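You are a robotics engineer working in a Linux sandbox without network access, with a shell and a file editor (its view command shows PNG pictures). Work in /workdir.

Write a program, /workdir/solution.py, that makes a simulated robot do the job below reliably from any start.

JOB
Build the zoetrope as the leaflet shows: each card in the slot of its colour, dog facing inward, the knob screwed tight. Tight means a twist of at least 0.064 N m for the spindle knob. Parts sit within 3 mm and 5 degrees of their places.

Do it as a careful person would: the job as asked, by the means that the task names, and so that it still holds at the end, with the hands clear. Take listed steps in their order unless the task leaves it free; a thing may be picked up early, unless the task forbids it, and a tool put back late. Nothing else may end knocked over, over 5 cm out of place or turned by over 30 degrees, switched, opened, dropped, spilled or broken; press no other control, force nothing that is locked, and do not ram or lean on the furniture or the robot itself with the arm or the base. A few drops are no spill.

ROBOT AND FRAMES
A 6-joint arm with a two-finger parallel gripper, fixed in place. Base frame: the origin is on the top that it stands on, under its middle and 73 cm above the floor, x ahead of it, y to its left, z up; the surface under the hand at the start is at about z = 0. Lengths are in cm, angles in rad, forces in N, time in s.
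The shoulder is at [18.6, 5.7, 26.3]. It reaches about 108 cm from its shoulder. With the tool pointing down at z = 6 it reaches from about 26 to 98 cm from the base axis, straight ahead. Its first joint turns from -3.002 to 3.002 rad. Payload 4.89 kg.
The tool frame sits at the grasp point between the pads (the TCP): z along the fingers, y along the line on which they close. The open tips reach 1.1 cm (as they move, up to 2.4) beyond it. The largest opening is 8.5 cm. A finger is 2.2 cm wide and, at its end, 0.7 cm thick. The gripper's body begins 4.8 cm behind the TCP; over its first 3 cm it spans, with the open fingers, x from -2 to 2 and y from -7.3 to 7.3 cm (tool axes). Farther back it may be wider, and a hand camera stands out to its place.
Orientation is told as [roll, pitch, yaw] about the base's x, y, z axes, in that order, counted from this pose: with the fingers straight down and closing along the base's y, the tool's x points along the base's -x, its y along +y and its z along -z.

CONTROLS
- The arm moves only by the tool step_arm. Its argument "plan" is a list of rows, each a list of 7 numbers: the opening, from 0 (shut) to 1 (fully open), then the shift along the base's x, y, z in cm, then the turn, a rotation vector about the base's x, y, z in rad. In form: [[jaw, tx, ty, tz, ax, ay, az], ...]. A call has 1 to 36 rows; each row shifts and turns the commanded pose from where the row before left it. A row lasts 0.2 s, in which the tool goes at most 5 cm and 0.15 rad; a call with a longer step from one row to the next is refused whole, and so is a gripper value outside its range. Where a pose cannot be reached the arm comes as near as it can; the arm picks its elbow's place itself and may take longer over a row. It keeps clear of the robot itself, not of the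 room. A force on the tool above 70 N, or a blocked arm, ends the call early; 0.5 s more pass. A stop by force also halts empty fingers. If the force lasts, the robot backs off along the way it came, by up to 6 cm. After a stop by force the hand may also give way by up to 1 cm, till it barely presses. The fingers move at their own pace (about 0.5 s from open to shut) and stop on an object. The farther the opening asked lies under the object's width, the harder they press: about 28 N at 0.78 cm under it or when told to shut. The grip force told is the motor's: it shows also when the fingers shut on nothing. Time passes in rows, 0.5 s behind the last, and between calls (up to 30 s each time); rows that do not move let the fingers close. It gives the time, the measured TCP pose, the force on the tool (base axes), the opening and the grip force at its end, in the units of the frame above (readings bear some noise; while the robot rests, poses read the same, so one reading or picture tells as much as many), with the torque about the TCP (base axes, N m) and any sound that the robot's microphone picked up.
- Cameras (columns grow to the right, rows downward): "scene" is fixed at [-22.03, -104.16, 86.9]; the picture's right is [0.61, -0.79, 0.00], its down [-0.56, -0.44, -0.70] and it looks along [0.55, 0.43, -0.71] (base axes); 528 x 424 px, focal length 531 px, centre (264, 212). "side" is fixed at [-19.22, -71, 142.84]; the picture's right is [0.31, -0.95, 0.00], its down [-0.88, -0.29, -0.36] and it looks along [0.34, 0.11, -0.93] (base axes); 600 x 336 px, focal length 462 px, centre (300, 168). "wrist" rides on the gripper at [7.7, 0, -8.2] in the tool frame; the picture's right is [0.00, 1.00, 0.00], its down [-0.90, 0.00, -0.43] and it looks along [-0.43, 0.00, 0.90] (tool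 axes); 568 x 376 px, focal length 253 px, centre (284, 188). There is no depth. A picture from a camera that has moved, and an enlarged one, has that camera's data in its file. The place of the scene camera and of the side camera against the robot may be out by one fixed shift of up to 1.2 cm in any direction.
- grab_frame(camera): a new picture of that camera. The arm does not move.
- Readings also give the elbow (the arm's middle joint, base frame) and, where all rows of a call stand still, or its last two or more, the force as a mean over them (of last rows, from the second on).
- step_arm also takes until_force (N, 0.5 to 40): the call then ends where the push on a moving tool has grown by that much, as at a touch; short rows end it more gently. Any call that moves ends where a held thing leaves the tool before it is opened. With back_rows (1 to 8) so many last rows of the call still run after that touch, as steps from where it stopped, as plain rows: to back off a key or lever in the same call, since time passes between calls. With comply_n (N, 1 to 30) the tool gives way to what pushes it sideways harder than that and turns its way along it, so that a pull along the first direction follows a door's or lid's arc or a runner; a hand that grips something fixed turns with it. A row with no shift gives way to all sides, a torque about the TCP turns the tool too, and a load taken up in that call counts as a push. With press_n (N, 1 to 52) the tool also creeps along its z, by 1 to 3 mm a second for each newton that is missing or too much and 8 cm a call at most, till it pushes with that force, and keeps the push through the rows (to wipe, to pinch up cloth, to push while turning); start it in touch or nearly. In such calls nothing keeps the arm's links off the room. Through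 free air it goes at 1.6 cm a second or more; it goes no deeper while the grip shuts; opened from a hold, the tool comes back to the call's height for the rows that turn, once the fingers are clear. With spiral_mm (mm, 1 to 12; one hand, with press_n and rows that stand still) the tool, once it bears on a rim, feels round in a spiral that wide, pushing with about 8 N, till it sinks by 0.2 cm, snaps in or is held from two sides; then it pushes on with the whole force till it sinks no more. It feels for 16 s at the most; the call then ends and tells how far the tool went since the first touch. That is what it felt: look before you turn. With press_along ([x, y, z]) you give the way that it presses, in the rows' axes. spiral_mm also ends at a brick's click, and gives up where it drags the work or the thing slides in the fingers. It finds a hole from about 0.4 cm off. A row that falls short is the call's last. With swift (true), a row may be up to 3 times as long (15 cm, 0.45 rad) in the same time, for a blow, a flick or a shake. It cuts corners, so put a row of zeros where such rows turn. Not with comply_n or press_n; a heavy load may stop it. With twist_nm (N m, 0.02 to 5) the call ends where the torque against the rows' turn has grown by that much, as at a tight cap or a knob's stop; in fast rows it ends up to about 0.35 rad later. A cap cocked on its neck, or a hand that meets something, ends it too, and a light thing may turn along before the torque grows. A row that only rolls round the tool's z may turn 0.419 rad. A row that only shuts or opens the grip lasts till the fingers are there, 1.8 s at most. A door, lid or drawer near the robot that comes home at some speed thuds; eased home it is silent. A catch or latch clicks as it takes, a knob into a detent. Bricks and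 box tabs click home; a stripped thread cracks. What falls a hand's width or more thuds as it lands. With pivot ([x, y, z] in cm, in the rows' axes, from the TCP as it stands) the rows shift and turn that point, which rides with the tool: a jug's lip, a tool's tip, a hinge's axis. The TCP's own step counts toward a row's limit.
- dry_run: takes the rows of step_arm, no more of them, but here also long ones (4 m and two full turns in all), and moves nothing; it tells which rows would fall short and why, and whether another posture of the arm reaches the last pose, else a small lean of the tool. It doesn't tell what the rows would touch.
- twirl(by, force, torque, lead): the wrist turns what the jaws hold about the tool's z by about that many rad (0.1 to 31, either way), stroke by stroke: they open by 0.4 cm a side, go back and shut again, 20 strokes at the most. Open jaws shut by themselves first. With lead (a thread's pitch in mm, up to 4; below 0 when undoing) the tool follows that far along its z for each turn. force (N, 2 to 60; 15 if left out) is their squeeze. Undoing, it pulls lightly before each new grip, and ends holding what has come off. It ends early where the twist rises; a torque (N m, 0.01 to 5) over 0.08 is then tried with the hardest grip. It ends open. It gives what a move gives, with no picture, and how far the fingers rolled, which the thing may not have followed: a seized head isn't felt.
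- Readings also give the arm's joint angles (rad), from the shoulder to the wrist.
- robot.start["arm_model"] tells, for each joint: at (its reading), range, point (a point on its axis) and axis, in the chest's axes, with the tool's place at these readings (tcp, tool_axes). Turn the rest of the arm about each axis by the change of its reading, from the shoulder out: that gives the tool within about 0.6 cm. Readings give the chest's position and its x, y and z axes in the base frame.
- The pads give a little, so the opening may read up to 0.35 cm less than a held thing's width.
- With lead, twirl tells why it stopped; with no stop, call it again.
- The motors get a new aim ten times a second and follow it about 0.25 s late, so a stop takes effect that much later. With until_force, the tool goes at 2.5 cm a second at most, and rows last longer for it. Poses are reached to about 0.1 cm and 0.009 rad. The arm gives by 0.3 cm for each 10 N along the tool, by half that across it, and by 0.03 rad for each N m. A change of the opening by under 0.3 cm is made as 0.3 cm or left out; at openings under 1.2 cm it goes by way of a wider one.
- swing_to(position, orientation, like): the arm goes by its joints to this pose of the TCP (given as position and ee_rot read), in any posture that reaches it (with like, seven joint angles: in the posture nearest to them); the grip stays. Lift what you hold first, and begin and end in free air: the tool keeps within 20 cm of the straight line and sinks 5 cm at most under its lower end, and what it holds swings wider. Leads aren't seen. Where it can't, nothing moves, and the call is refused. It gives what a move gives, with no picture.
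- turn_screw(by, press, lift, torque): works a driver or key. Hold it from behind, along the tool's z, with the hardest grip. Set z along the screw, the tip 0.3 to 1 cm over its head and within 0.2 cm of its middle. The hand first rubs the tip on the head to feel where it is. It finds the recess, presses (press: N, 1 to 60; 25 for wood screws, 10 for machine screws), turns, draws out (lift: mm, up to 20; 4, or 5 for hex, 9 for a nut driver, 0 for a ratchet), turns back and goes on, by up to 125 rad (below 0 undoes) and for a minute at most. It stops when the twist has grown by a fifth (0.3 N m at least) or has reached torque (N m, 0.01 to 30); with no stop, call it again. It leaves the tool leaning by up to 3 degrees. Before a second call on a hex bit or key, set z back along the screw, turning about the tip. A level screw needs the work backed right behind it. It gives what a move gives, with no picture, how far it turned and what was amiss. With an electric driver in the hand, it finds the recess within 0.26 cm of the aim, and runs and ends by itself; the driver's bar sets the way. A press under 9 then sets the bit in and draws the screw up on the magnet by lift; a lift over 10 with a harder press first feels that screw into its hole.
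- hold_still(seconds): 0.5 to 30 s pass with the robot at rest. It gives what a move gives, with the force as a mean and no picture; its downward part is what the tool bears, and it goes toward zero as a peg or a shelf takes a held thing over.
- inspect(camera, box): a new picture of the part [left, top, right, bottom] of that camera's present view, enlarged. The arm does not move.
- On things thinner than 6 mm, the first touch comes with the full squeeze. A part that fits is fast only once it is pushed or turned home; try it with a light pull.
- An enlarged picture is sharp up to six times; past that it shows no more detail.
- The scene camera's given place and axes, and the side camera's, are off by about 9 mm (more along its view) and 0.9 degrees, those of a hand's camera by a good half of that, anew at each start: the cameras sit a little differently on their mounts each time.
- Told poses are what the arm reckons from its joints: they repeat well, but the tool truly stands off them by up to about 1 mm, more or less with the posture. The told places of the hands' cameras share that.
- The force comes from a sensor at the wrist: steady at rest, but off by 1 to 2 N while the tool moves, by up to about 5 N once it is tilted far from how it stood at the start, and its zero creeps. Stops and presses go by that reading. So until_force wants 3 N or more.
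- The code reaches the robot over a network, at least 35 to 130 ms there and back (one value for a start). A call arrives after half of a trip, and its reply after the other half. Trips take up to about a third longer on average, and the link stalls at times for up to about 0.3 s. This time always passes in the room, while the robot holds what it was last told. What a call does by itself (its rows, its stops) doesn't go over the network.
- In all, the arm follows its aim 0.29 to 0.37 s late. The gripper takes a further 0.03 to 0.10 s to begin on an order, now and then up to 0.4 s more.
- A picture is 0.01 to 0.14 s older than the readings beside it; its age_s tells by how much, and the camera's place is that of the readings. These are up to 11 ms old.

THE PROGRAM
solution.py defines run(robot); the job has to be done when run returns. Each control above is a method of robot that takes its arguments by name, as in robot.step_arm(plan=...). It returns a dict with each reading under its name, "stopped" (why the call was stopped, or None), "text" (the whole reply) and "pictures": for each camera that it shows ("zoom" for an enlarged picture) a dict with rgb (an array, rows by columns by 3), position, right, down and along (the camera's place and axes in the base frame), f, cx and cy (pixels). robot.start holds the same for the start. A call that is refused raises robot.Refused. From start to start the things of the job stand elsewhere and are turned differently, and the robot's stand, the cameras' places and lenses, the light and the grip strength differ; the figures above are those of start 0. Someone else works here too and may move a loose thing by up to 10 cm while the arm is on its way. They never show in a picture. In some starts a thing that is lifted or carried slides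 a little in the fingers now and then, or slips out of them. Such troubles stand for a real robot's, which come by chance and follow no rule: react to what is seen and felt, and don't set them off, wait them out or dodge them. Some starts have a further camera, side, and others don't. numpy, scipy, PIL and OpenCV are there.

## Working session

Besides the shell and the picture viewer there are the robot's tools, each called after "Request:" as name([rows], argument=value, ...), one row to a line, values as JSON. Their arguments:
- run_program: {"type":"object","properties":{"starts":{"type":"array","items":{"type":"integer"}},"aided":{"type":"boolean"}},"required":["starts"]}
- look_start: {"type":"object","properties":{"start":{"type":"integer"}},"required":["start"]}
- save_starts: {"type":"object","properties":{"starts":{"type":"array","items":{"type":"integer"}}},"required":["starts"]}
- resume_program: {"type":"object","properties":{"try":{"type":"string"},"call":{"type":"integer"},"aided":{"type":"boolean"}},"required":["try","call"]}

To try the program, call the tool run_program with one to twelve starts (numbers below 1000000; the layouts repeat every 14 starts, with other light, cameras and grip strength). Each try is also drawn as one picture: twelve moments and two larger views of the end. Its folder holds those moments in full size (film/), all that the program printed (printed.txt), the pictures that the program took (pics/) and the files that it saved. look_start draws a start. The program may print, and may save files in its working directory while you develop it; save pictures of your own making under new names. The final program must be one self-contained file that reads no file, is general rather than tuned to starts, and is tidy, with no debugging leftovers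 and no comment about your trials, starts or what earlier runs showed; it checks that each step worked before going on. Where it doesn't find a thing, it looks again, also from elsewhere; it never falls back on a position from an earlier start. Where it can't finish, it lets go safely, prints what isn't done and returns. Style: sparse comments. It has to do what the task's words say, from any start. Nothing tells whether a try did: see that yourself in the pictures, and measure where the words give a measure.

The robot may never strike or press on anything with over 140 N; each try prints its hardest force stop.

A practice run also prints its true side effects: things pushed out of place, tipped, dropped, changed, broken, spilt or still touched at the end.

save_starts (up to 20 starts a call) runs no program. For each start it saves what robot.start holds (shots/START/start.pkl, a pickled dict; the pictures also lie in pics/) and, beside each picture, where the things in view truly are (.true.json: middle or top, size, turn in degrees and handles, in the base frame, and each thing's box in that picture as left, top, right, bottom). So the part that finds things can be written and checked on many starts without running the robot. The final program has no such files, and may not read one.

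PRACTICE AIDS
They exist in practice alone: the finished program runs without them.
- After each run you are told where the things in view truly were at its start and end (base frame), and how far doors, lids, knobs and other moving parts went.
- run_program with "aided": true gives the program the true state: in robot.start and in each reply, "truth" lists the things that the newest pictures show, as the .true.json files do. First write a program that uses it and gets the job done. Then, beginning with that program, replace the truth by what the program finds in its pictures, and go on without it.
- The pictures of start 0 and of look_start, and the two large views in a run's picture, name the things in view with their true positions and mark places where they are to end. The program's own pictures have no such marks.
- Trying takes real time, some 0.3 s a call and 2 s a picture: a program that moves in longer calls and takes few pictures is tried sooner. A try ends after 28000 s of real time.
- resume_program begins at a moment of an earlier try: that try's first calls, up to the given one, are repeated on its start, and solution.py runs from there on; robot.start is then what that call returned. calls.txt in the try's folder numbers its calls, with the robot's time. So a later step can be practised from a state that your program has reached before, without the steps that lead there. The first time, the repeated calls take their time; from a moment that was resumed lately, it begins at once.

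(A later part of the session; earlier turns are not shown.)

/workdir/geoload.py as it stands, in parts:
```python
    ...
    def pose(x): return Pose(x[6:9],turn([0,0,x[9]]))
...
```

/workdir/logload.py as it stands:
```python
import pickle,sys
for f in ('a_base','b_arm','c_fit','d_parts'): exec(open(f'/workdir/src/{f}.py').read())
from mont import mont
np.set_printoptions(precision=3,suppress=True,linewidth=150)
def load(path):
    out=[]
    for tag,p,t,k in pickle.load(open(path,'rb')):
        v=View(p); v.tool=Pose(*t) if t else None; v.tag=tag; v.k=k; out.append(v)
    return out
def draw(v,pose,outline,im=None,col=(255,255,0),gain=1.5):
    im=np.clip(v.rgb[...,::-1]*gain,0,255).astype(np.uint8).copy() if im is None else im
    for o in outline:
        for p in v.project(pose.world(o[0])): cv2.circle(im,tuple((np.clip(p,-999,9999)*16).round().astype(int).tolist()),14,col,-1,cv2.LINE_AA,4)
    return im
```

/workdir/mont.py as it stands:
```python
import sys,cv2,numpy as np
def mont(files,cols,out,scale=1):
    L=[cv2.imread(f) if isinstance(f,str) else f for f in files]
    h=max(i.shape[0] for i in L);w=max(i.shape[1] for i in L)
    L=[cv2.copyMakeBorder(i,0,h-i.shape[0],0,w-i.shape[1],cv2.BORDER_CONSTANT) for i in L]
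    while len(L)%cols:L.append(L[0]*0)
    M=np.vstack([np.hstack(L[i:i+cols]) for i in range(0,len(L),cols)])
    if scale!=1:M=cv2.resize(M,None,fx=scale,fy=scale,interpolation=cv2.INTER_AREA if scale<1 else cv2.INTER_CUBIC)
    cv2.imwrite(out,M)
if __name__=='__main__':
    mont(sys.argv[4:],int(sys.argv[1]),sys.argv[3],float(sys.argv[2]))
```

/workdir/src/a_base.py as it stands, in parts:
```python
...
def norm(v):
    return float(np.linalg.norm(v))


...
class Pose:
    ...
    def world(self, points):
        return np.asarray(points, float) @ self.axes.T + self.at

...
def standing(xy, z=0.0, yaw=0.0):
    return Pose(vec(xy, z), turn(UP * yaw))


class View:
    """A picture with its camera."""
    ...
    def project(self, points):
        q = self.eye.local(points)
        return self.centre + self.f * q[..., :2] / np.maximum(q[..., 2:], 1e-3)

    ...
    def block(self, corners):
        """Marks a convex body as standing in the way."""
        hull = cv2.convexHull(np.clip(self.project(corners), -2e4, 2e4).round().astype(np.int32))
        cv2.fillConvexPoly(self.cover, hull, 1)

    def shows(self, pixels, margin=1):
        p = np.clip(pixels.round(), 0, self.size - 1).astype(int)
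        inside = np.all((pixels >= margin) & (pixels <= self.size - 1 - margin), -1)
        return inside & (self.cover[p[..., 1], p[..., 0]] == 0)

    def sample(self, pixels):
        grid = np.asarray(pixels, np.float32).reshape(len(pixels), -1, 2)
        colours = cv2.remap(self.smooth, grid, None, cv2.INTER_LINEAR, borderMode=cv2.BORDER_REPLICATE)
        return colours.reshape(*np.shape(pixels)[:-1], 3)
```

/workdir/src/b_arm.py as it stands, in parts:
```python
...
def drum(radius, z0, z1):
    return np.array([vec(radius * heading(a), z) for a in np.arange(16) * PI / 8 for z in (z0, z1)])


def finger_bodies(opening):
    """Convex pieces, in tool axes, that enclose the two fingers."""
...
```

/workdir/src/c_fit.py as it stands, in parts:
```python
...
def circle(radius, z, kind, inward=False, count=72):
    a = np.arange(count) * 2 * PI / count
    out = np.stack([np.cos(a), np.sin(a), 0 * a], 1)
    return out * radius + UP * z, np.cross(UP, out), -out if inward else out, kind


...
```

Request:
resume_program(try="007_start4", call=141, aided=true)

```text
start 4: the program ran to its end; ended at 454 s after 169 calls; force stops 0; side effects: none; picture: runs/010_start4/film.png
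truly, at the start (base frame, cm): zoetrope foot middle [56.7, -14.7, 4.1], turned -78.0 degrees; picture card middle [40.8, -1.5, 5.5], turned -21.0 degrees; picture card middle [71.3, -23.8, 5.5], turned -29.0 degrees; picture card middle [35.0, 6.0, 5.5], turned -21.0 degrees; picture card middle [80.7, -23.3, 5.5], turned -29.0 degrees; picture card middle [33.3, 1.3, 5.5], turned -21.0 degrees; picture card middle [73.7, -19.4, 5.5], turned -29.0 degrees; picture card middle [78.3, -27.7, 5.5], turned -29.0 degrees; picture card middle [42.5, 3.2, 5.5], turned -21.0 degrees; slotted turntable middle [89.4, -44.3, 1.4], turned -74.0 degrees; rim ring middle [23.7, 15.5, 0.7], turned 52.0 degrees; bearing collar middle [71.9, -11.2, 0.9], turned -49.0 degrees; nylon washer middle [56.8, -37.2, 2.3], turned 135.0 degrees; nylon washer middle [60.8, -41.1, 2.3], turned 135.0 degrees; spindle knob middle [50.0, 10.5, 1.2], turned 114.0 degrees; peg block middle [58.8, -39.2, 1.3], turned -45.0 degrees
truly, at the end (base frame, cm): zoetrope foot middle [56.6, -14.6, 4.1], turned -80.0 degrees; picture card middle [40.8, -1.5, 5.5], turned -21.0 degrees; picture card middle [71.3, -23.8, 5.5], turned -29.0 degrees; picture card middle [35.0, 6.0, 5.5], turned -21.0 degrees; picture card middle [80.7, -23.3, 5.5], turned -29.0 degrees; picture card middle [33.3, 1.3, 5.5], turned -21.0 degrees; picture card middle [73.7, -19.4, 5.5], turned -29.0 degrees; picture card middle [78.3, -27.7, 5.5], turned -29.0 degrees; picture card middle [42.5, 3.2, 5.5], turned -21.0 degrees; slotted turntable middle [56.7, -14.6, 5.5], turned -55.0 degrees; rim ring middle [23.7, 15.5, 0.7], turned 52.0 degrees; bearing collar middle [56.7, -14.6, 2.9], turned -54.0 degrees; nylon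 washer middle [56.6, -14.6, 4.0], turned 151.0 degrees; nylon washer middle [56.7, -14.6, 7.1], turned 161.0 degrees; spindle knob middle [56.6, -14.6, 8.5], turned 85.0 degrees; card rack middle [76.0, -23.5, 1.5], turned -29.0 degrees
666667 3.01 None [('spindle ', [56.6, -14.6, 8.8], 134.0), ('zoetrope', [56.6, -14.6, 4.1], -79.0)]
regrip 352.0 [56.7, -14.67, 10.84] [0.0, 0.0, 2.062] F [-0.97, -0.45, 0.35] T 0.01 0.006666666666666667 3.01 None [('spindle ', [56.6, -14.6, 8.8], 134.0), ('zoetrope', [56.6, -14.6, 4.1], -79.0)]
stroke 363.8 [56.75, -14.67, 10.73] [-0.003, 0.006, 2.948] F [1.1, 1.6, 2.5] T 0.02 0.02666666666666667 3.01 None [('spindle ', [56.7, -14.6, 8.7], -175.0), ('zoetrope', [56.7, -14.6, 4.1], -78.0)]
regrip 385.9 [56.65, -14.65, 10.7] [-0.004, -0.002, 2.06] F [-0.89, -0.46, -0.17] T 0.03 0.02666666666666667 2.94 None [('spindle ', [56.6, -14.6, 8.7], -176.0), ('zoetrope', [56.6, -14.6, 4.1], -78.0)]
stroke 397.3 [56.66, -14.64, 10.61] [0.0, -0.003, 2.946] F [-1.5, -0.4, 3.3] T 0.01 0.02 2.94 None [('spindle ', [56.6, -14.6, 8.5], -125.0), ('zoetrope', [56.6, -14.6, 4.1], -78.0)]
regrip 413.7 [56.67, -14.65, 10.64] [0.003, -0.003, 2.06] F [-1.76, 0.08, 0.63] T 0.02 0.016666666666666666 2.94 None [('spindle ', [56.6, -14.6, 8.5], -125.0), ('zoetrope', [56.6, -14.6, 4.1], -79.0)]
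stroke 421.5 [56.65, -14.61, 10.59] [0.003, -0.002, -0.384] F [-1.7, 0.4, 0.5] T -0.1 -0.05666666666666667 2.94 stopped in row 18: the torque grew by the amount asked; the commanded pose is now the measured one [('spindle ', [56.7, -14.6, 8.5], 95.0), ('zoetrope', [56.7, -14.6, 4.1], -79.0)]
turn 426.3 [56.65, -14.61, 10.59] [0.003, 0.0, -0.415] F [-0.5, 0.3, -0.1] T 0.1 0.060000000000000005 2.94 None [('spindle ', [56.7, -14.6, 8.5], 93.0), ('zoetrope', [56.7, -14.6, 4.1], -79.0)]
turn 431.0 [56.65, -14.61, 10.59] [0.005, 0.0, -0.456] F [-0.7, 0.1, 0.4] T 0.12 0.07 2.94 None [('spindle ', [56.7, -14.6, 8.5], 91.0), ('zoetrope', [56.7, -14.6, 4.1], -79.0)]
turn 435.7 [56.65, -14.61, 10.59] [0.005, 0.0, -0.499] F [-0.5, -0.3, -0.3] T 0.12 0.06 2.94 None [('spindle ', [56.7, -14.6, 8.5], 89.0), ('zoetrope', [56.7, -14.6, 4.1], -79.0)]
turn 440.4 [56.65, -14.61, 10.59] [0.005, -0.002, -0.534] F [-0.8, -0.3, 0.2] T 0.11 0.06333333333333334 2.94 None [('spindle ', [56.7, -14.6, 8.5], 87.0), ('zoetrope', [56.7, -14.6, 4.1], -79.0)]
turn 445.1 [56.65, -14.61, 10.59] [0.004, 0.0, -0.576] F [-1.0, -0.1, -0.2] T 0.24 0.14666666666666667 2.94 None [('spindle ', [56.6, -14.6, 8.5], 85.0), ('zoetrope', [56.6, -14.6, 4.1], -80.0)]
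open 450.1 [56.65, -14.61, 10.59] [0.005, 0.0, -0.58] F [-0.78, -0.09, -0.32] T 0.0 0.0 4.53 None [('spindle ', [56.6, -14.6, 8.5], 85.0), ('zoetrope', [56.6, -14.6, 4.1], -80.0)]
```

```bash
cd /workdir && cat runs/010_start4/printed.txt | cut -c1-260
```

```text
start 201.2 [56.68, -14.63, 11.18] [-0.002, 0.016, -0.54] F [-0.7, -0.6, -2.7] T 0.02 0.023333333333333334 2.94 stopped in row 7: the force on the tool changed by as much as was asked; the commanded pose now lies on the row's line, as far along as the tool got
stroke 209.3 [56.61, -14.62, 11.12] [-0.003, 0.013, 3.038] F [-3.2, 1.8, 3.8] T 0.02 0.006666666666666667 2.94 None [('spindle ', [56.6, -14.6, 9.2], -68.0), ('zoetrope', [56.6, -14.6, 4.1], -78.0)]
regrip 226.4 [56.67, -14.62, 11.18] [0.004, 0.002, 2.06] F [-1.56, -0.85, 0.56] T 0.01 0.013333333333333334 2.94 None [('spindle ', [56.6, -14.6, 9.2], -68.0), ('zoetrope', [56.6, -14.6, 4.1], -78.0)]
stroke 237.8 [56.75, -14.62, 11.07] [0.0, 0.0, 2.942] F [-1.2, -0.3, 2.8] T 0.01 0.03 2.94 None [('spindle ', [56.7, -14.6, 9.1], -18.0), ('zoetrope', [56.7, -14.6, 4.1], -78.0)]
regrip 255.3 [56.64, -14.59, 11.1] [0.002, -0.002, 2.061] F [-0.45, -0.19, 0.02] T 0.0 0.0 2.94 None [('spindle ', [56.6, -14.6, 9.1], -18.0), ('zoetrope', [56.6, -14.6, 4.1], -78.0)]
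stroke 267.7 [56.63, -14.6, 11.0] [0.003, 0.0, 2.946] F [-1.1, -0.6, 2.3] T 0.02 0.0 2.94 None [('spindle ', [56.6, -14.6, 9.0], 33.0), ('zoetrope', [56.6, -14.6, 4.1], -78.0)]
regrip 289.6 [56.66, -14.65, 11.0] [-0.005, 0.004, 2.061] F [-1.2, -0.32, 0.11] T 0.02 0.006666666666666667 2.94 None [('spindle ', [56.6, -14.6, 9.0], 33.0), ('zoetrope', [56.6, -14.6, 4.1], -79.0)]
stroke 301.1 [56.69, -14.64, 10.93] [-0.005, 0.0, 2.939] F [-0.9, 0.2, 3.4] T 0.02 0.016666666666666666 2.94 None [('spindle ', [56.6, -14.6, 8.9], 83.0), ('zoetrope', [56.6, -14.6, 4.1], -79.0)]
regrip 317.4 [56.67, -14.63, 10.93] [-0.002, 0.0, 2.065] F [-1.43, -0.52, 0.31] T 0.01 0.0033333333333333335 3.01 None [('spindle ', [56.6, -14.6, 8.9], 83.0), ('zoetrope', [56.6, -14.6, 4.1], -79.0)]
stroke 330.1 [56.67, -14.61, 10.81] [-0.002, 0.0, 2.953] F [-1.9, -0.9, 3.0] T 0.02 0.02666666666666667 3.01 None [('spindle ', [56.6, -14.6, 8.8], 134.0), ('zoetrope', [56.6, -14.6, 4.1], -79.0)]
regrip 352.0 [56.7, -14.67, 10.84] [0.0, 0.0, 2.062] F [-0.97, -0.45, 0.35] T 0.01 0.006666666666666667 3.01 None [('spindle ', [56.6, -14.6, 8.8], 134.0), ('zoetrope', [56.6, -14.6, 4.1], -79.0)]
stroke 363.8 [56.75, -14.67, 10.73] [-0.003, 0.006, 2.948] F [1.1, 1.6, 2.5] T 0.02 0.02666666666666667 3.01 None [('spindle ', [56.7, -14.6, 8.7], -175.0), ('zoetrope', [56.7, -14.6, 4.1], -78.0)]
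regrip 385.9 [56.65, -14.65, 10.7] [-0.004, -0.002, 2.06] F [-0.89, -0.46, -0.17] T 0.03 0.02666666666666667 2.94 None [('spindle ', [56.6, -14.6, 8.7], -176.0), ('zoetrope', [56.6, -14.6, 4.1], -78.0)]
stroke 397.3 [56.66, -14.64, 10.61] [0.0, -0.003, 2.946] F [-1.5, -0.4, 3.3] T 0.01 0.02 2.94 None [('spindle ', [56.6, -14.6, 8.5], -125.0), ('zoetrope', [56.6, -14.6, 4.1], -78.0)]
regrip 413.7 [56.67, -14.65, 10.64] [0.003, -0.003, 2.06] F [-1.76, 0.08, 0.63] T 0.02 0.016666666666666666 2.94 None [('spindle ', [56.6, -14.6, 8.5], -125.0), ('zoetrope', [56.6, -14.6, 4.1], -79.0)]
stroke 421.5 [56.65, -14.61, 10.59] [0.003, -0.002, -0.384] F [-1.7, 0.4, 0.5] T -0.1 -0.05666666666666667 2.94 stopped in row 18: the torque grew by the amount asked; the commanded pose is now the measured one [('spindle ', [56.7, -14.6, 8.5], 95.0), ('zoetro
turn 426.3 [56.65, -14.61, 10.59] [0.003, 0.0, -0.415] F [-0.5, 0.3, -0.1] T 0.1 0.060000000000000005 2.94 None [('spindle ', [56.7, -14.6, 8.5], 93.0), ('zoetrope', [56.7, -14.6, 4.1], -79.0)]
turn 431.0 [56.65, -14.61, 10.59] [0.005, 0.0, -0.456] F [-0.7, 0.1, 0.4] T 0.12 0.07 2.94 None [('spindle ', [56.7, -14.6, 8.5], 91.0), ('zoetrope', [56.7, -14.6, 4.1], -79.0)]
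turn 435.7 [56.65, -14.61, 10.59] [0.005, 0.0, -0.499] F [-0.5, -0.3, -0.3] T 0.12 0.06 2.94 None [('spindle ', [56.7, -14.6, 8.5], 89.0), ('zoetrope', [56.7, -14.6, 4.1], -79.0)]
turn 440.4 [56.65, -14.61, 10.59] [0.005, -0.002, -0.534] F [-0.8, -0.3, 0.2] T 0.11 0.06333333333333334 2.94 None [('spindle ', [56.7, -14.6, 8.5], 87.0), ('zoetrope', [56.7, -14.6, 4.1], -79.0)]
turn 445.1 [56.65, -14.61, 10.59] [0.004, 0.0, -0.576] F [-1.0, -0.1, -0.2] T 0.24 0.14666666666666667 2.94 None [('spindle ', [56.6, -14.6, 8.5], 85.0), ('zoetrope', [56.6, -14.6, 4.1], -80.0)]
open 450.1 [56.65, -14.61, 10.59] [0.005, 0.0, -0.58] F [-0.78, -0.09, -0.32] T 0.0 0.0 4.53 None [('spindle ', [56.6, -14.6, 8.5], 85.0), ('zoetrope', [56.6, -14.6, 4.1], -80.0)]
```

```bash
cd /workdir && cat > lay.py <<'EOF'
import json,glob,numpy as np,cv2,pickle,math
from mont import mont
L=[]
for s in range(14):
    im=np.full((420,420,3),255,np.uint8); k=2.4
    P=lambda p:(int(210-p[1]*k*1),int(340-p[0]*k))
    seen=set()
    for f in glob.glob(f'shots/{s}/pics/*.true.json'):
        for t in json.load(open(f))['things']:
            key=(t['name'],tuple(t['centre']))
            if key in seen: continue
            seen.add(key)
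            c=t['centre'];n=t['name'];sz=t['size']
            col={'zoetrope foot':(0,0,255),'rim ring':(0,0,160),'slotted turntable':(200,0,200),'bearing collar':(0,160,200),'spindle knob':(0,100,100),'nylon washer':(255,0,0)}.get(n,(0,0,0))
            if n in('picture card','card rack','peg block'):
                b=cv2.boxPoints(((0,0),(sz[0],sz[1]),t['yaw']))+c[:2]
                cv2.polylines(im,[np.array([P(p) for p in b])],True,col,1)
            else: cv2.circle(im,P(c),int(sz[0]/2*k),col,-1 if n!='rim ring' else 2)
    st=pickle.load(open(f'shots/{s}/start.pkl','rb'))
    cv2.circle(im,P([6,0]),int(92*k),(200,200,200),1); cv2.circle(im,P([6,0]),int(10*k),(100,100,100),1)
    cv2.drawMarker(im,P(st['position']),(0,160,0))
    cv2.putText(im,f"{s} z{st['position'][2]:.0f} {list(st['pictures'])}",(5,15),0,.45,(0,0,0))
    L.append(im)
mont(L,4,'pics/lay.png')
EOF
python lay.py
```

```text
(no output)
```

View /workdir/pics/lay.png

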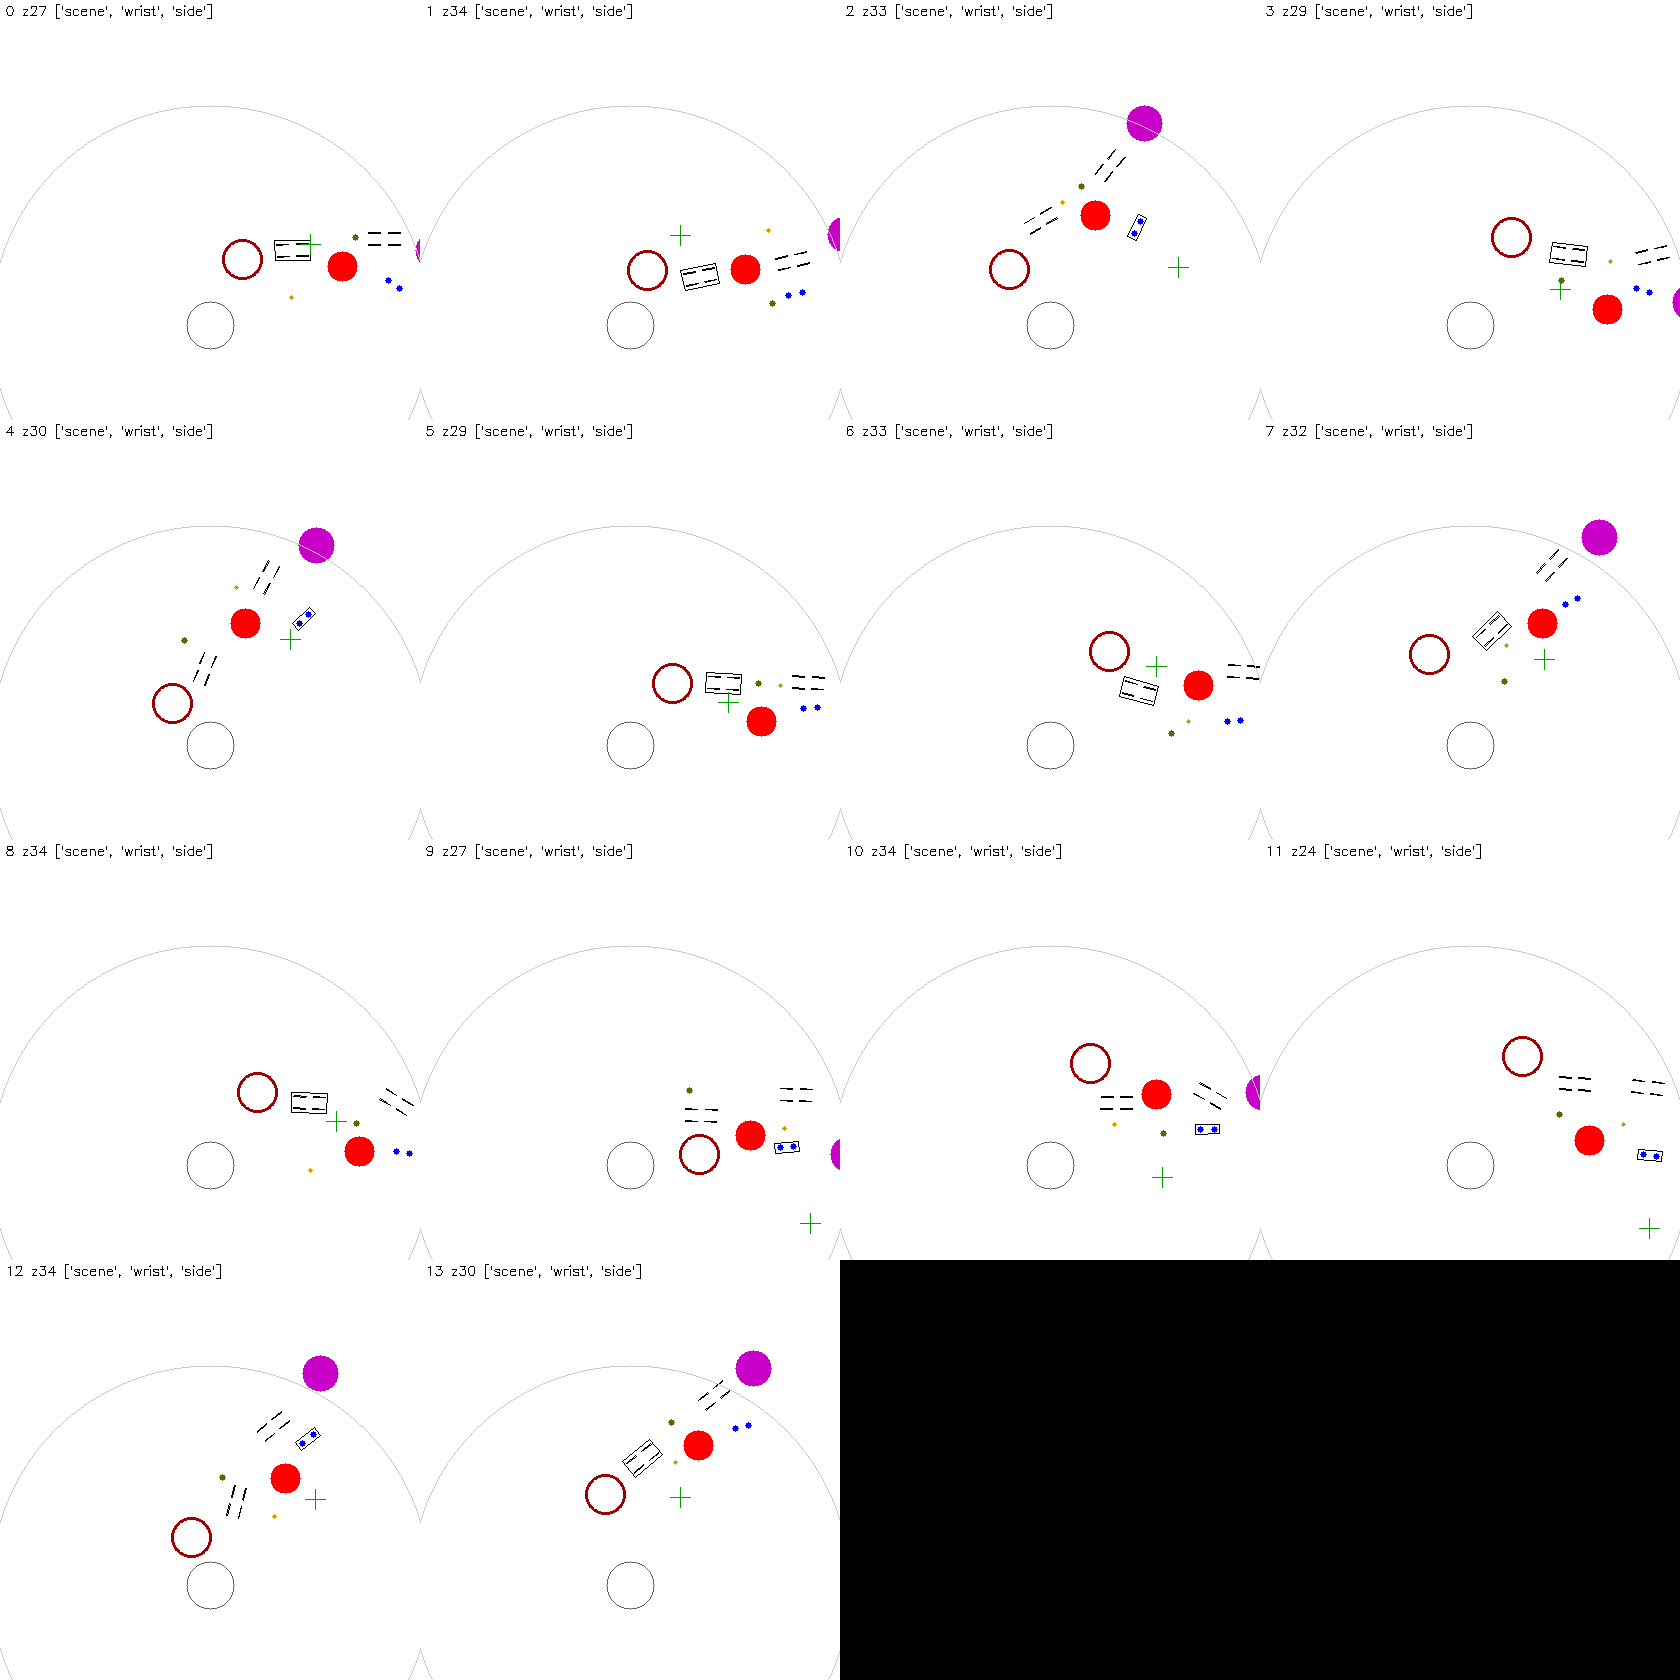

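Request:
save_starts(starts=[14,15,16,17,18,19,20,21,22,23,24,25,26,27,28,29,30,31,32,33])

```text
shots/14: start.pkl, pics/000_scene.true.json, pics/000_wrist.true.json, pics/000_side.true.json
shots/15: start.pkl, pics/000_scene.true.json, pics/000_wrist.true.json, pics/000_side.true.json
shots/16: start.pkl, pics/000_scene.true.json, pics/000_wrist.true.json, pics/000_side.true.json
shots/17: start.pkl, pics/000_scene.true.json, pics/000_wrist.true.json, pics/000_side.true.json
shots/18: start.pkl, pics/000_scene.true.json, pics/000_wrist.true.json, pics/000_side.true.json
shots/19: start.pkl, pics/000_scene.true.json, pics/000_wrist.true.json, pics/000_side.true.json
shots/20: start.pkl, pics/000_scene.true.json, pics/000_wrist.true.json, pics/000_side.true.json
shots/21: start.pkl, pics/000_scene.true.json, pics/000_wrist.true.json, pics/000_side.true.json
shots/22: start.pkl, pics/000_scene.true.json, pics/000_wrist.true.json, pics/000_side.true.json
shots/23: start.pkl, pics/000_scene.true.json, pics/000_wrist.true.json, pics/000_side.true.json
shots/24: start.pkl, pics/000_scene.true.json, pics/000_wrist.true.json, pics/000_side.true.json
shots/25: start.pkl, pics/000_scene.true.json, pics/000_wrist.true.json, pics/000_side.true.json
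shots/26: start.pkl, pics/000_scene.true.json, pics/000_wrist.true.json, pics/000_side.true.json
shots/27: start.pkl, pics/000_scene.true.json, pics/000_wrist.true.json, pics/000_side.true.json
shots/28: start.pkl, pics/000_scene.true.json, pics/000_wrist.true.json, pics/000_side.true.json
shots/29: start.pkl, pics/000_scene.true.json, pics/000_wrist.true.json, pics/000_side.true.json
shots/30: start.pkl, pics/000_scene.true.json, pics/000_wrist.true.json, pics/000_side.true.json
shots/31: start.pkl, pics/000_scene.true.json, pics/000_wrist.true.json, pics/000_side.true.json
shots/32: start.pkl, pics/000_scene.true.json, pics/000_wrist.true.json, pics/000_side.true.json
shots/33: start.pkl, pics/000_scene.true.json, pics/000_wrist.true.json, pics/000_side.true.json
```

Request:
save_starts(starts=[34,35,36,37,38,39,40,41,42,43,44,45,46,47,48,49,50,51,52,53])

```text
shots/34: start.pkl, pics/000_scene.true.json, pics/000_wrist.true.json, pics/000_side.true.json
shots/35: start.pkl, pics/000_scene.true.json, pics/000_wrist.true.json, pics/000_side.true.json
shots/36: start.pkl, pics/000_scene.true.json, pics/000_wrist.true.json, pics/000_side.true.json
shots/37: start.pkl, pics/000_scene.true.json, pics/000_wrist.true.json, pics/000_side.true.json
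shots/38: start.pkl, pics/000_scene.true.json, pics/000_wrist.true.json, pics/000_side.true.json
shots/39: start.pkl, pics/000_scene.true.json, pics/000_wrist.true.json, pics/000_side.true.json
shots/40: start.pkl, pics/000_scene.true.json, pics/000_wrist.true.json, pics/000_side.true.json
shots/41: start.pkl, pics/000_scene.true.json, pics/000_wrist.true.json, pics/000_side.true.json
shots/42: start.pkl, pics/000_scene.true.json, pics/000_wrist.true.json, pics/000_side.true.json
shots/43: start.pkl, pics/000_scene.true.json, pics/000_wrist.true.json, pics/000_side.true.json
shots/44: start.pkl, pics/000_scene.true.json, pics/000_wrist.true.json, pics/000_side.true.json
shots/45: start.pkl, pics/000_scene.true.json, pics/000_wrist.true.json, pics/000_side.true.json
shots/46: start.pkl, pics/000_scene.true.json, pics/000_wrist.true.json, pics/000_side.true.json
shots/47: start.pkl, pics/000_scene.true.json, pics/000_wrist.true.json, pics/000_side.true.json
shots/48: start.pkl, pics/000_scene.true.json, pics/000_wrist.true.json, pics/000_side.true.json
shots/49: start.pkl, pics/000_scene.true.json, pics/000_wrist.true.json, pics/000_side.true.json
shots/50: start.pkl, pics/000_scene.true.json, pics/000_wrist.true.json, pics/000_side.true.json
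shots/51: start.pkl, pics/000_scene.true.json, pics/000_wrist.true.json, pics/000_side.true.json
shots/52: start.pkl, pics/000_scene.true.json, pics/000_wrist.true.json, pics/000_side.true.json
shots/53: start.pkl, pics/000_scene.true.json, pics/000_wrist.true.json, pics/000_side.true.json
```

```bash
cd /workdir && python mont.py 5 0.62 pics/m.png $(for s in $(seq 14 33); do echo shots/$s/pics/000_scene.png; done); python - <<'EOF'
import pickle,json,numpy as np
for s in (0,14,28,42,9,23,37):
    st=pickle.load(open(f'/workdir/shots/{s}/start.pkl','rb'))
    t=[t for t in json.load(open(f'/workdir/shots/{s}/pics/000_scene.true.json'))['things'] if 'foot' in t['name']]
    print(s,st['position'],st['ee_rot'],[np.round(p['position']) for p in st['pictures'].values()],[round(p['f']) for p in st['pictures'].values()],t and t[0]['centre'])
EOF
```

```text
0 [39.59, -41.7, 27.15] [-0.002, 0.0, 0.002] [array([ -22., -104.,   87.]), array([ 32., -42.,  35.]), array([-19., -71., 143.])] [531, 253, 462] [30.5, -55.3, 4.1]
14 [7.81, -48.88, 30.39] [0.0, 0.0, 0.0] [array([55., 20., 80.]), array([  0., -49.,  38.]), array([  3., -24., 110.])] [427, 253, 347] [30.5, -55.3, 4.1]
28 [30.97, -50.84, 36.49] [0.0, 0.0, -0.001] [array([-17.,  21.,  68.]), array([ 23., -51.,  45.]), array([ 51., -47., 114.])] [582, 253, 462] [30.5, -55.3, 4.1]
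42 [-20.91, -74.77, 23.91] [-0.003, 0.0, 0.0] [array([ -15., -105.,  104.]), array([-29., -75.,  32.]), array([ -3., -47., 122.])] [582, 253, 462] [30.5, -55.3, 4.1]
9 [-18.3, -75.39, 26.56] [0.0, 0.0, 0.001] [array([46., -6., 84.]), array([-26., -75.,  35.]), array([ -6., -57., 108.])] [394, 253, 448] [18.7, -50.2, 4.1]
23 [10.25, -55.37, 35.35] [-0.002, 0.0, 0.0] [array([ 33., -11.,  92.]), array([  3., -55.,  43.]), array([-17., -57., 140.])] [391, 253, 462] [18.7, -50.2, 4.1]
37 [48.56, -25.79, 33.82] [0.0, 0.0, 0.002] [array([-9.,  7., 75.]), array([ 41., -26.,  42.]), array([-13., -57., 106.])] [475, 253, 395] [18.7, -50.2, 4.1]
```

View /workdir/pics/m.png

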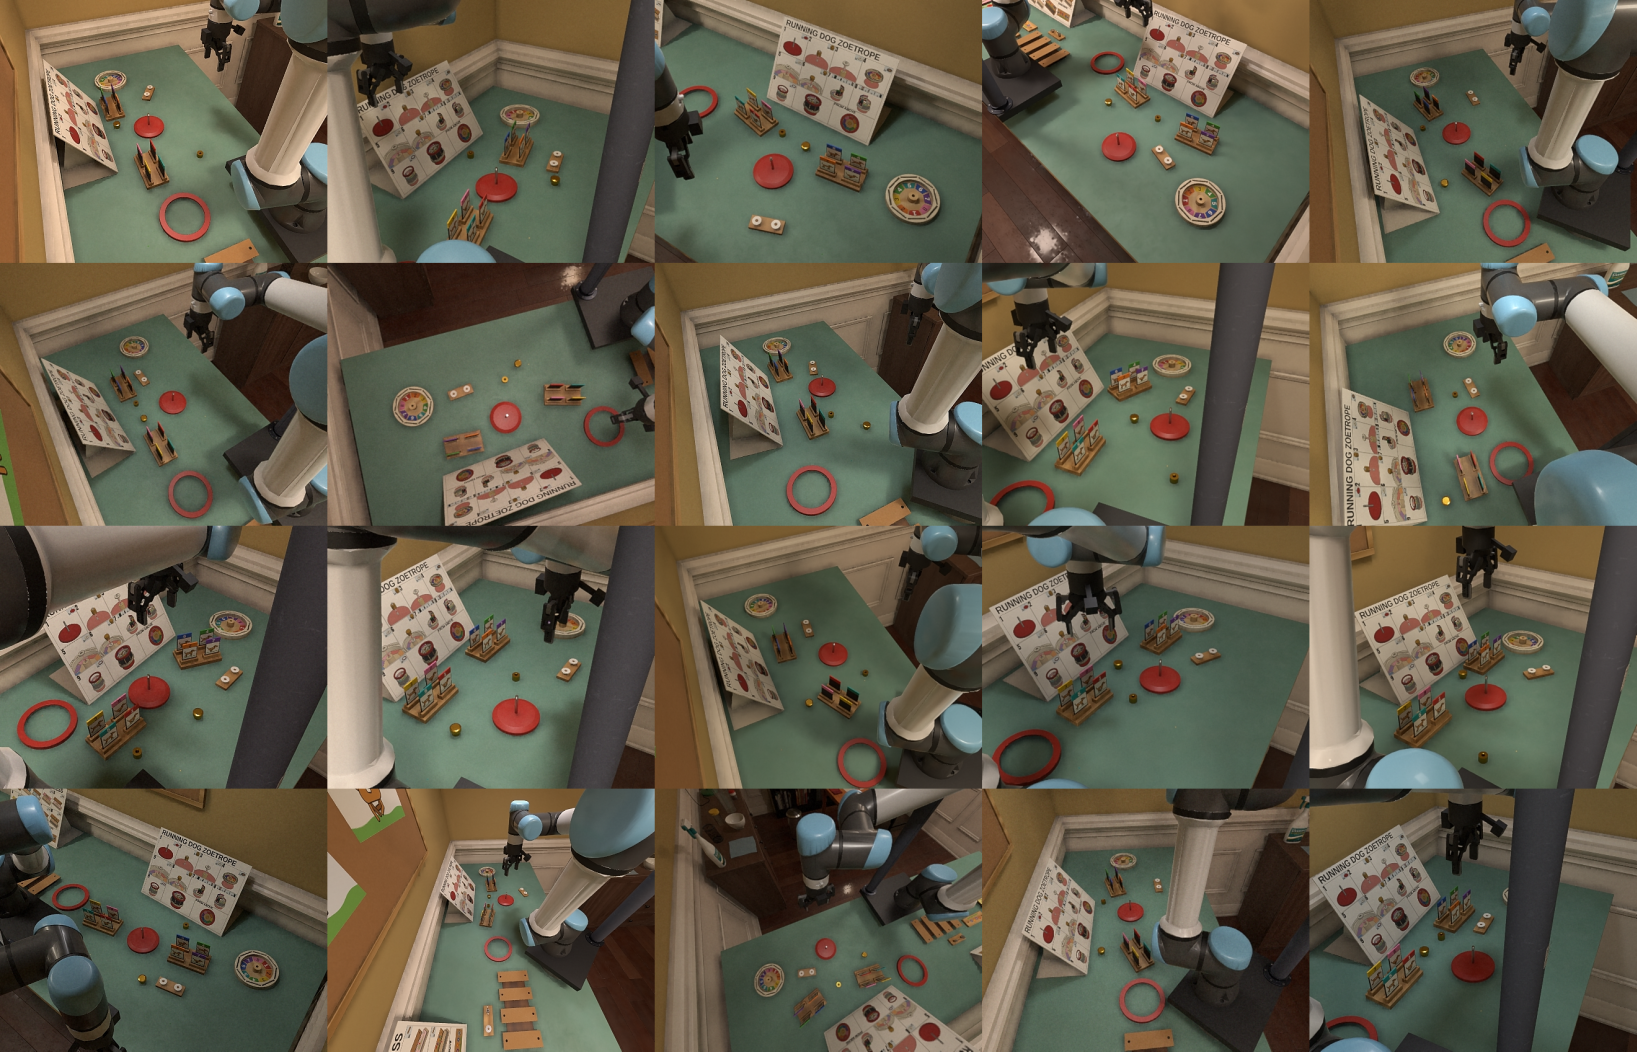

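```bash
cd /workdir && cat > col.py <<'EOF'
from logload import *
import json,glob
rows={}
for s in range(0,54):
    st=pickle.load(open(f'shots/{s}/start.pkl','rb'))
    for cam,p in st['pictures'].items():
        v=View(p); T=json.load(open(f'shots/{s}/pics/000_{cam}.true.json'))['things']
        r,g,b=np.moveaxis(v.smooth,-1,0)+4
        green=(g>1.08*r)&(g>b)&(g>25)
        if green.mean()<.02: print(s,cam,'little green',green.mean()); continue
        tint=np.median(v.smooth[green],0)+4
        rows.setdefault('tint',[]).append([np.log(tint[0]/tint[1]),np.log(tint[2]/tint[1]),tint[1]])
        for t in T:
            if t['name']=='zoetrope foot':
                px=v.project(standing(t['centre'],1.3).world(drum(4,0,0)))
                if v.shows(px).all():
                    c=(np.median(v.sample(px),0)+4)/tint; rows.setdefault('foot',[]).append([np.log(c[0]/c[1]),np.log(c[2]/c[1]),c[1]])
for k,x in rows.items():
    print(k,len(x)); print(np.percentile(x,[0,2,10,50,90,98,100],axis=0))
EOF
python col.py
```

```text
tint 162
[[ -0.292  -0.252  74.923]
 [ -0.237  -0.236  82.872]
 [ -0.202  -0.225  89.576]
 [ -0.166  -0.186 104.185]
 [ -0.131  -0.141 126.941]
 [ -0.119  -0.119 134.872]
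 [ -0.095  -0.089 142.207]]
foot 151
[[-0.084 -0.247  0.104]
 [ 0.272 -0.108  0.243]
 [ 0.849 -0.052  0.439]
 [ 1.09   0.021  0.555]
 [ 1.259  0.085  0.754]
 [ 1.308  0.106  0.901]
 [ 1.432  0.292  1.817]]
```

```bash
cd /workdir && cat > src/e_spot.py <<'EOF'


class Plan:
    """A picture laid out on a level, as if seen from straight above."""

    def __init__(self, view, middle, half, z, cell, tint=1.0):
        steps = np.arange(-half, half + cell / 2, cell)
        self.corner, self.cell = np.asarray(middle[:2]) - half, cell
        x, y = np.meshgrid(middle[0] + steps, middle[1] + steps)
        pixels = view.project(np.stack([x, y, np.full_like(x, z)], -1))
        self.seen = view.shows(pixels)
        self.colour = (view.sample(pixels) + 4) / tint
        r, g, b = np.moveaxis(np.log(self.colour), -1, 0)
        self.red, self.blue, self.light = r - g, b - g, g

    def xy(self, cells):
        return self.corner + np.asarray(cells) * self.cell

    def share(self, mask, inner, outer):
        """For each place, how much of a ring round it the mask fills; unseen cells count half."""
        n = math.ceil(outer / self.cell)
        distance = np.hypot(*np.mgrid[-n:n + 1, -n:n + 1]) * self.cell
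        ring = ((distance >= inner) & (distance <= outer)).astype(np.float32)
        level = np.where(self.seen, mask - 0.5, 0).astype(np.float32)
        return cv2.filter2D(level, -1, ring / ring.sum(), borderType=cv2.BORDER_CONSTANT) + 0.5

    def peaks(self, score, least, apart):
        found, score = [], score.copy()
        while score.max() > least and len(found) < 6:
            cell = cv2.minMaxLoc(score)[3]
            found.append((float(score.max()), self.xy(cell)))
            cv2.circle(score, cell, int(apart / self.cell), -1, -1)
        return found


def spot_foot(view, middle, half):
    plan = Plan(view, middle, half, 1.0, 0.4)
    red = plan.red > 0.55
    return plan.peaks(plan.share(red, 0, 5.6) - 1.5 * plan.share(red, 7.3, 9.5), 0.55, 10)
EOF
cat > logload.py <<'EOF'
import pickle,sys,os,json,glob
for f in ('a_base','b_arm','c_fit','d_parts','e_spot'): exec(open(f'/workdir/src/{f}.py').read())
from mont import mont
np.set_printoptions(precision=3,suppress=True,linewidth=150)
def load(path):
    out=[]
    for tag,p,t,k in pickle.load(open(path,'rb')):
        v=View(p); v.tool=Pose(*t) if t else None; v.tag=tag; v.k=k; out.append(v)
        if t and 'w' in k:
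            for body in finger_bodies(k['w']): v.block(v.tool.world(body))
    return out
def draw(v,pose,outline,im=None,col=(255,255,0),gain=1.5):
    im=np.clip(v.rgb[...,::-1]*gain,0,255).astype(np.uint8).copy() if im is None else im
    for o in outline:
        for p in v.project(pose.world(o[0])): cv2.circle(im,tuple((np.clip(p,-999,9999)*16).round().astype(int).tolist()),14,col,-1,cv2.LINE_AA,4)
    return im
EOF
cat > t_foot.py <<'EOF'
from logload import *
import time
for s in range(0,54):
    st=pickle.load(open(f'shots/{s}/start.pkl','rb')); out=[]
    c=[t['centre'] for f in glob.glob(f'shots/{s}/pics/*.true.json') for t in json.load(open(f))['things'] if 'foot' in t['name']][0]
    t0=time.time()
    for cam,p in st['pictures'].items():
        out.append((cam,[(round(q,2),round(norm(xy-c[:2]),1)) for q,xy in spot_foot(View(p),(6,0),100)]))
    print(s,out,round(time.time()-t0,2))
EOF
python t_foot.py
```

```text
0 [('scene', [(1.0, 3.4), (0.65, 63.4)]), ('wrist', [(0.91, 53.5), (0.8, 1.3)]), ('side', [(1.0, 0.9)])] 0.15
1 [('scene', [(0.98, 1.5), (0.68, 55.6)]), ('wrist', [(0.62, 2.1)]), ('side', [(0.99, 0.6)])] 0.12
2 [('scene', [(1.0, 1.8)]), ('wrist', [(1.0, 1.9)]), ('side', [(0.94, 0.2)])] 0.12
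3 [('scene', [(0.85, 0.8)]), ('wrist', [(0.79, 1.4)]), ('side', [(0.98, 1.7)])] 0.12
4 [('scene', [(1.0, 1.0)]), ('wrist', [(1.0, 0.4)]), ('side', [])] 0.12
5 [('scene', [(1.0, 3.1), (0.57, 56.6)]), ('wrist', [(0.86, 1.1)]), ('side', [(0.96, 1.6)])] 0.12
6 [('scene', [(1.0, 1.9)]), ('wrist', [(0.92, 0.6), (0.63, 40.6)]), ('side', [(0.99, 0.6)])] 0.13
7 [('scene', [(0.99, 0.6)]), ('wrist', [(0.99, 1.0)]), ('side', [(0.99, 2.9)])] 0.12
8 [('scene', [(1.0, 1.3)]), ('wrist', [(0.95, 75.6), (0.64, 1.3)]), ('side', [(0.64, 0.7)])] 0.13
9 [('scene', [(1.0, 1.9)]), ('wrist', []), ('side', [(0.95, 0.4)])] 0.12
10 [('scene', [(0.98, 0.8)]), ('wrist', [(0.99, 1.0)]), ('side', [(1.0, 1.2)])] 0.13
11 [('scene', [(0.99, 0.1)]), ('wrist', []), ('side', [(0.88, 0.8)])] 0.12
12 [('scene', [(1.0, 2.1)]), ('wrist', [(0.99, 0.7)]), ('side', [])] 0.13
13 [('scene', [(1.0, 2.1), (0.55, 64.9)]), ('wrist', [(1.0, 0.8)]), ('side', [])] 0.12
14 [('scene', [(0.99, 3.1)]), ('wrist', [(1.0, 0.6)]), ('side', [(0.99, 2.2), (0.56, 65.4)])] 0.13
15 [('scene', [(0.97, 2.3), (0.64, 52.7)]), ('wrist', [(0.81, 45.4)]), ('side', [(0.99, 1.5)])] 0.13
16 [('scene', [(1.0, 2.0)]), ('wrist', [(0.99, 1.9)]), ('side', [(0.92, 1.9)])] 0.13
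17 [('scene', [(1.0, 1.2), (0.65, 79.1)]), ('wrist', [(0.9, 59.6)]), ('side', [(0.93, 2.5)])] 0.13
18 [('scene', [(1.0, 0.5)]), ('wrist', [(0.86, 0.9)]), ('side', [(0.99, 1.0)])] 0.13
19 [('scene', [(1.0, 2.3)]), ('wrist', [(0.99, 0.6)]), ('side', [(0.59, 2.0)])] 0.13
20 [('scene', [(0.92, 3.6)]), ('wrist', []), ('side', [(0.98, 2.5)])] 0.14
21 [('scene', [(0.97, 1.5)]), ('wrist', [(1.0, 1.7)]), ('side', [(0.99, 1.1)])] 0.13
22 [('scene', [(1.0, 1.0)]), ('wrist', [(0.95, 67.6)]), ('side', [(0.94, 1.3)])] 0.13
23 [('scene', [(0.99, 0.2)]), ('wrist', [(0.99, 1.1)]), ('side', [(0.62, 1.5)])] 0.13
24 [('scene', [(0.95, 1.9), (0.62, 44.2)]), ('wrist', [(0.99, 0.8), (0.96, 46.9)]), ('side', [(1.0, 2.1)])] 0.13
25 [('scene', [(1.0, 0.7)]), ('wrist', [(0.98, 1.0)]), ('side', [(1.0, 0.3)])] 0.13
26 [('scene', [(1.0, 1.9)]), ('wrist', [(1.0, 1.0)]), ('side', [(0.99, 1.5)])] 0.14
27 [('scene', [(1.0, 5.1)]), ('wrist', [(1.0, 0.1)]), ('side', [(0.99, 0.8)])] 0.13
28 [('scene', [(1.0, 3.0), (0.7, 54.3)]), ('wrist', [(0.99, 2.2), (0.96, 56.1)]), ('side', [(0.96, 0.4)])] 0.14
29 [('scene', [(1.0, 1.7)]), ('wrist', []), ('side', [(0.77, 0.6)])] 0.13
30 [('scene', [(1.0, 1.4)]), ('wrist', [(0.99, 0.5), (0.83, 67.9)]), ('side', [(0.9, 1.7)])] 0.13
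31 [('scene', [(0.94, 1.6), (0.61, 54.5)]), ('wrist', [(1.0, 1.3)]), ('side', [(0.99, 1.3)])] 0.13
32 [('scene', [(0.99, 3.3)]), ('wrist', [(0.98, 0.6)]), ('side', [(0.94, 0.1)])] 0.13
33 [('scene', [(1.0, 2.3), (0.64, 64.4)]), ('wrist', [(1.0, 1.3), (0.69, 66.5)]), ('side', [(0.99, 1.1), (0.55, 46.4)])] 0.13
34 [('scene', [(1.0, 0.8)]), ('wrist', [(1.0, 0.6)]), ('side', [(0.99, 1.0)])] 0.13
35 [('scene', [(1.0, 0.8)]), ('wrist', [(0.99, 0.8)]), ('side', [(0.82, 1.4)])] 0.13
36 [('scene', [(1.0, 1.4)]), ('wrist', [(0.84, 65.8)]), ('side', [(0.97, 1.8)])] 0.14
37 [('scene', [(1.0, 2.1), (0.66, 57.3)]), ('wrist', [(0.77, 52.0)]), ('side', [(0.99, 1.1)])] 0.13
38 [('scene', [(0.99, 3.3)]), ('wrist', [(1.0, 1.0)]), ('side', [(0.99, 0.6)])] 0.13
39 [('scene', [(1.0, 2.0), (0.6, 70.0)]), ('wrist', []), ('side', [(0.85, 1.7)])] 0.13
40 [('scene', [(1.0, 1.3)]), ('wrist', [(0.99, 0.7)]), ('side', [])] 0.13
41 [('scene', [(0.98, 1.9)]), ('wrist', [(1.0, 0.1)]), ('side', [(0.91, 1.4)])] 0.13
42 [('scene', [(1.0, 2.5)]), ('wrist', []), ('side', [(0.92, 0.3)])] 0.13
43 [('scene', [(0.99, 3.4)]), ('wrist', [(0.99, 1.0)]), ('side', [(0.95, 2.3)])] 0.13
44 [('scene', [(1.0, 2.0)]), ('wrist', [(0.8, 1.4)]), ('side', [(0.99, 0.5)])] 0.13
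45 [('scene', [(1.0, 2.3)]), ('wrist', [(0.95, 1.0)]), ('side', [(0.87, 1.3), (0.55, 49.9)])] 0.13
46 [('scene', [(1.0, 0.9)]), ('wrist', [(0.88, 0.6), (0.6, 54.1)]), ('side', [(0.99, 0.5)])] 0.13
47 [('scene', [(1.0, 0.4)]), ('wrist', [(0.99, 1.3)]), ('side', [(0.99, 1.6), (0.57, 48.6)])] 0.13
48 [('scene', [(1.0, 2.4), (0.59, 49.8)]), ('wrist', [(1.0, 1.0)]), ('side', [(0.78, 1.4)])] 0.13
49 [('scene', [(0.99, 2.3)]), ('wrist', [(1.0, 1.3)]), ('side', [(0.91, 0.9)])] 0.13
50 [('scene', [(0.98, 1.3)]), ('wrist', [(0.93, 64.5)]), ('side', [(0.87, 0.9)])] 0.13
51 [('scene', [(0.9, 1.5)]), ('wrist', [(0.67, 56.3)]), ('side', [(0.96, 1.9)])] 0.13
52 [('scene', [(0.99, 0.6)]), ('wrist', [(0.99, 0.8)]), ('side', [(0.99, 1.0)])] 0.13
53 [('scene', [(1.0, 1.7)]), ('wrist', []), ('side', [(1.0, 0.5)])] 0.13
```

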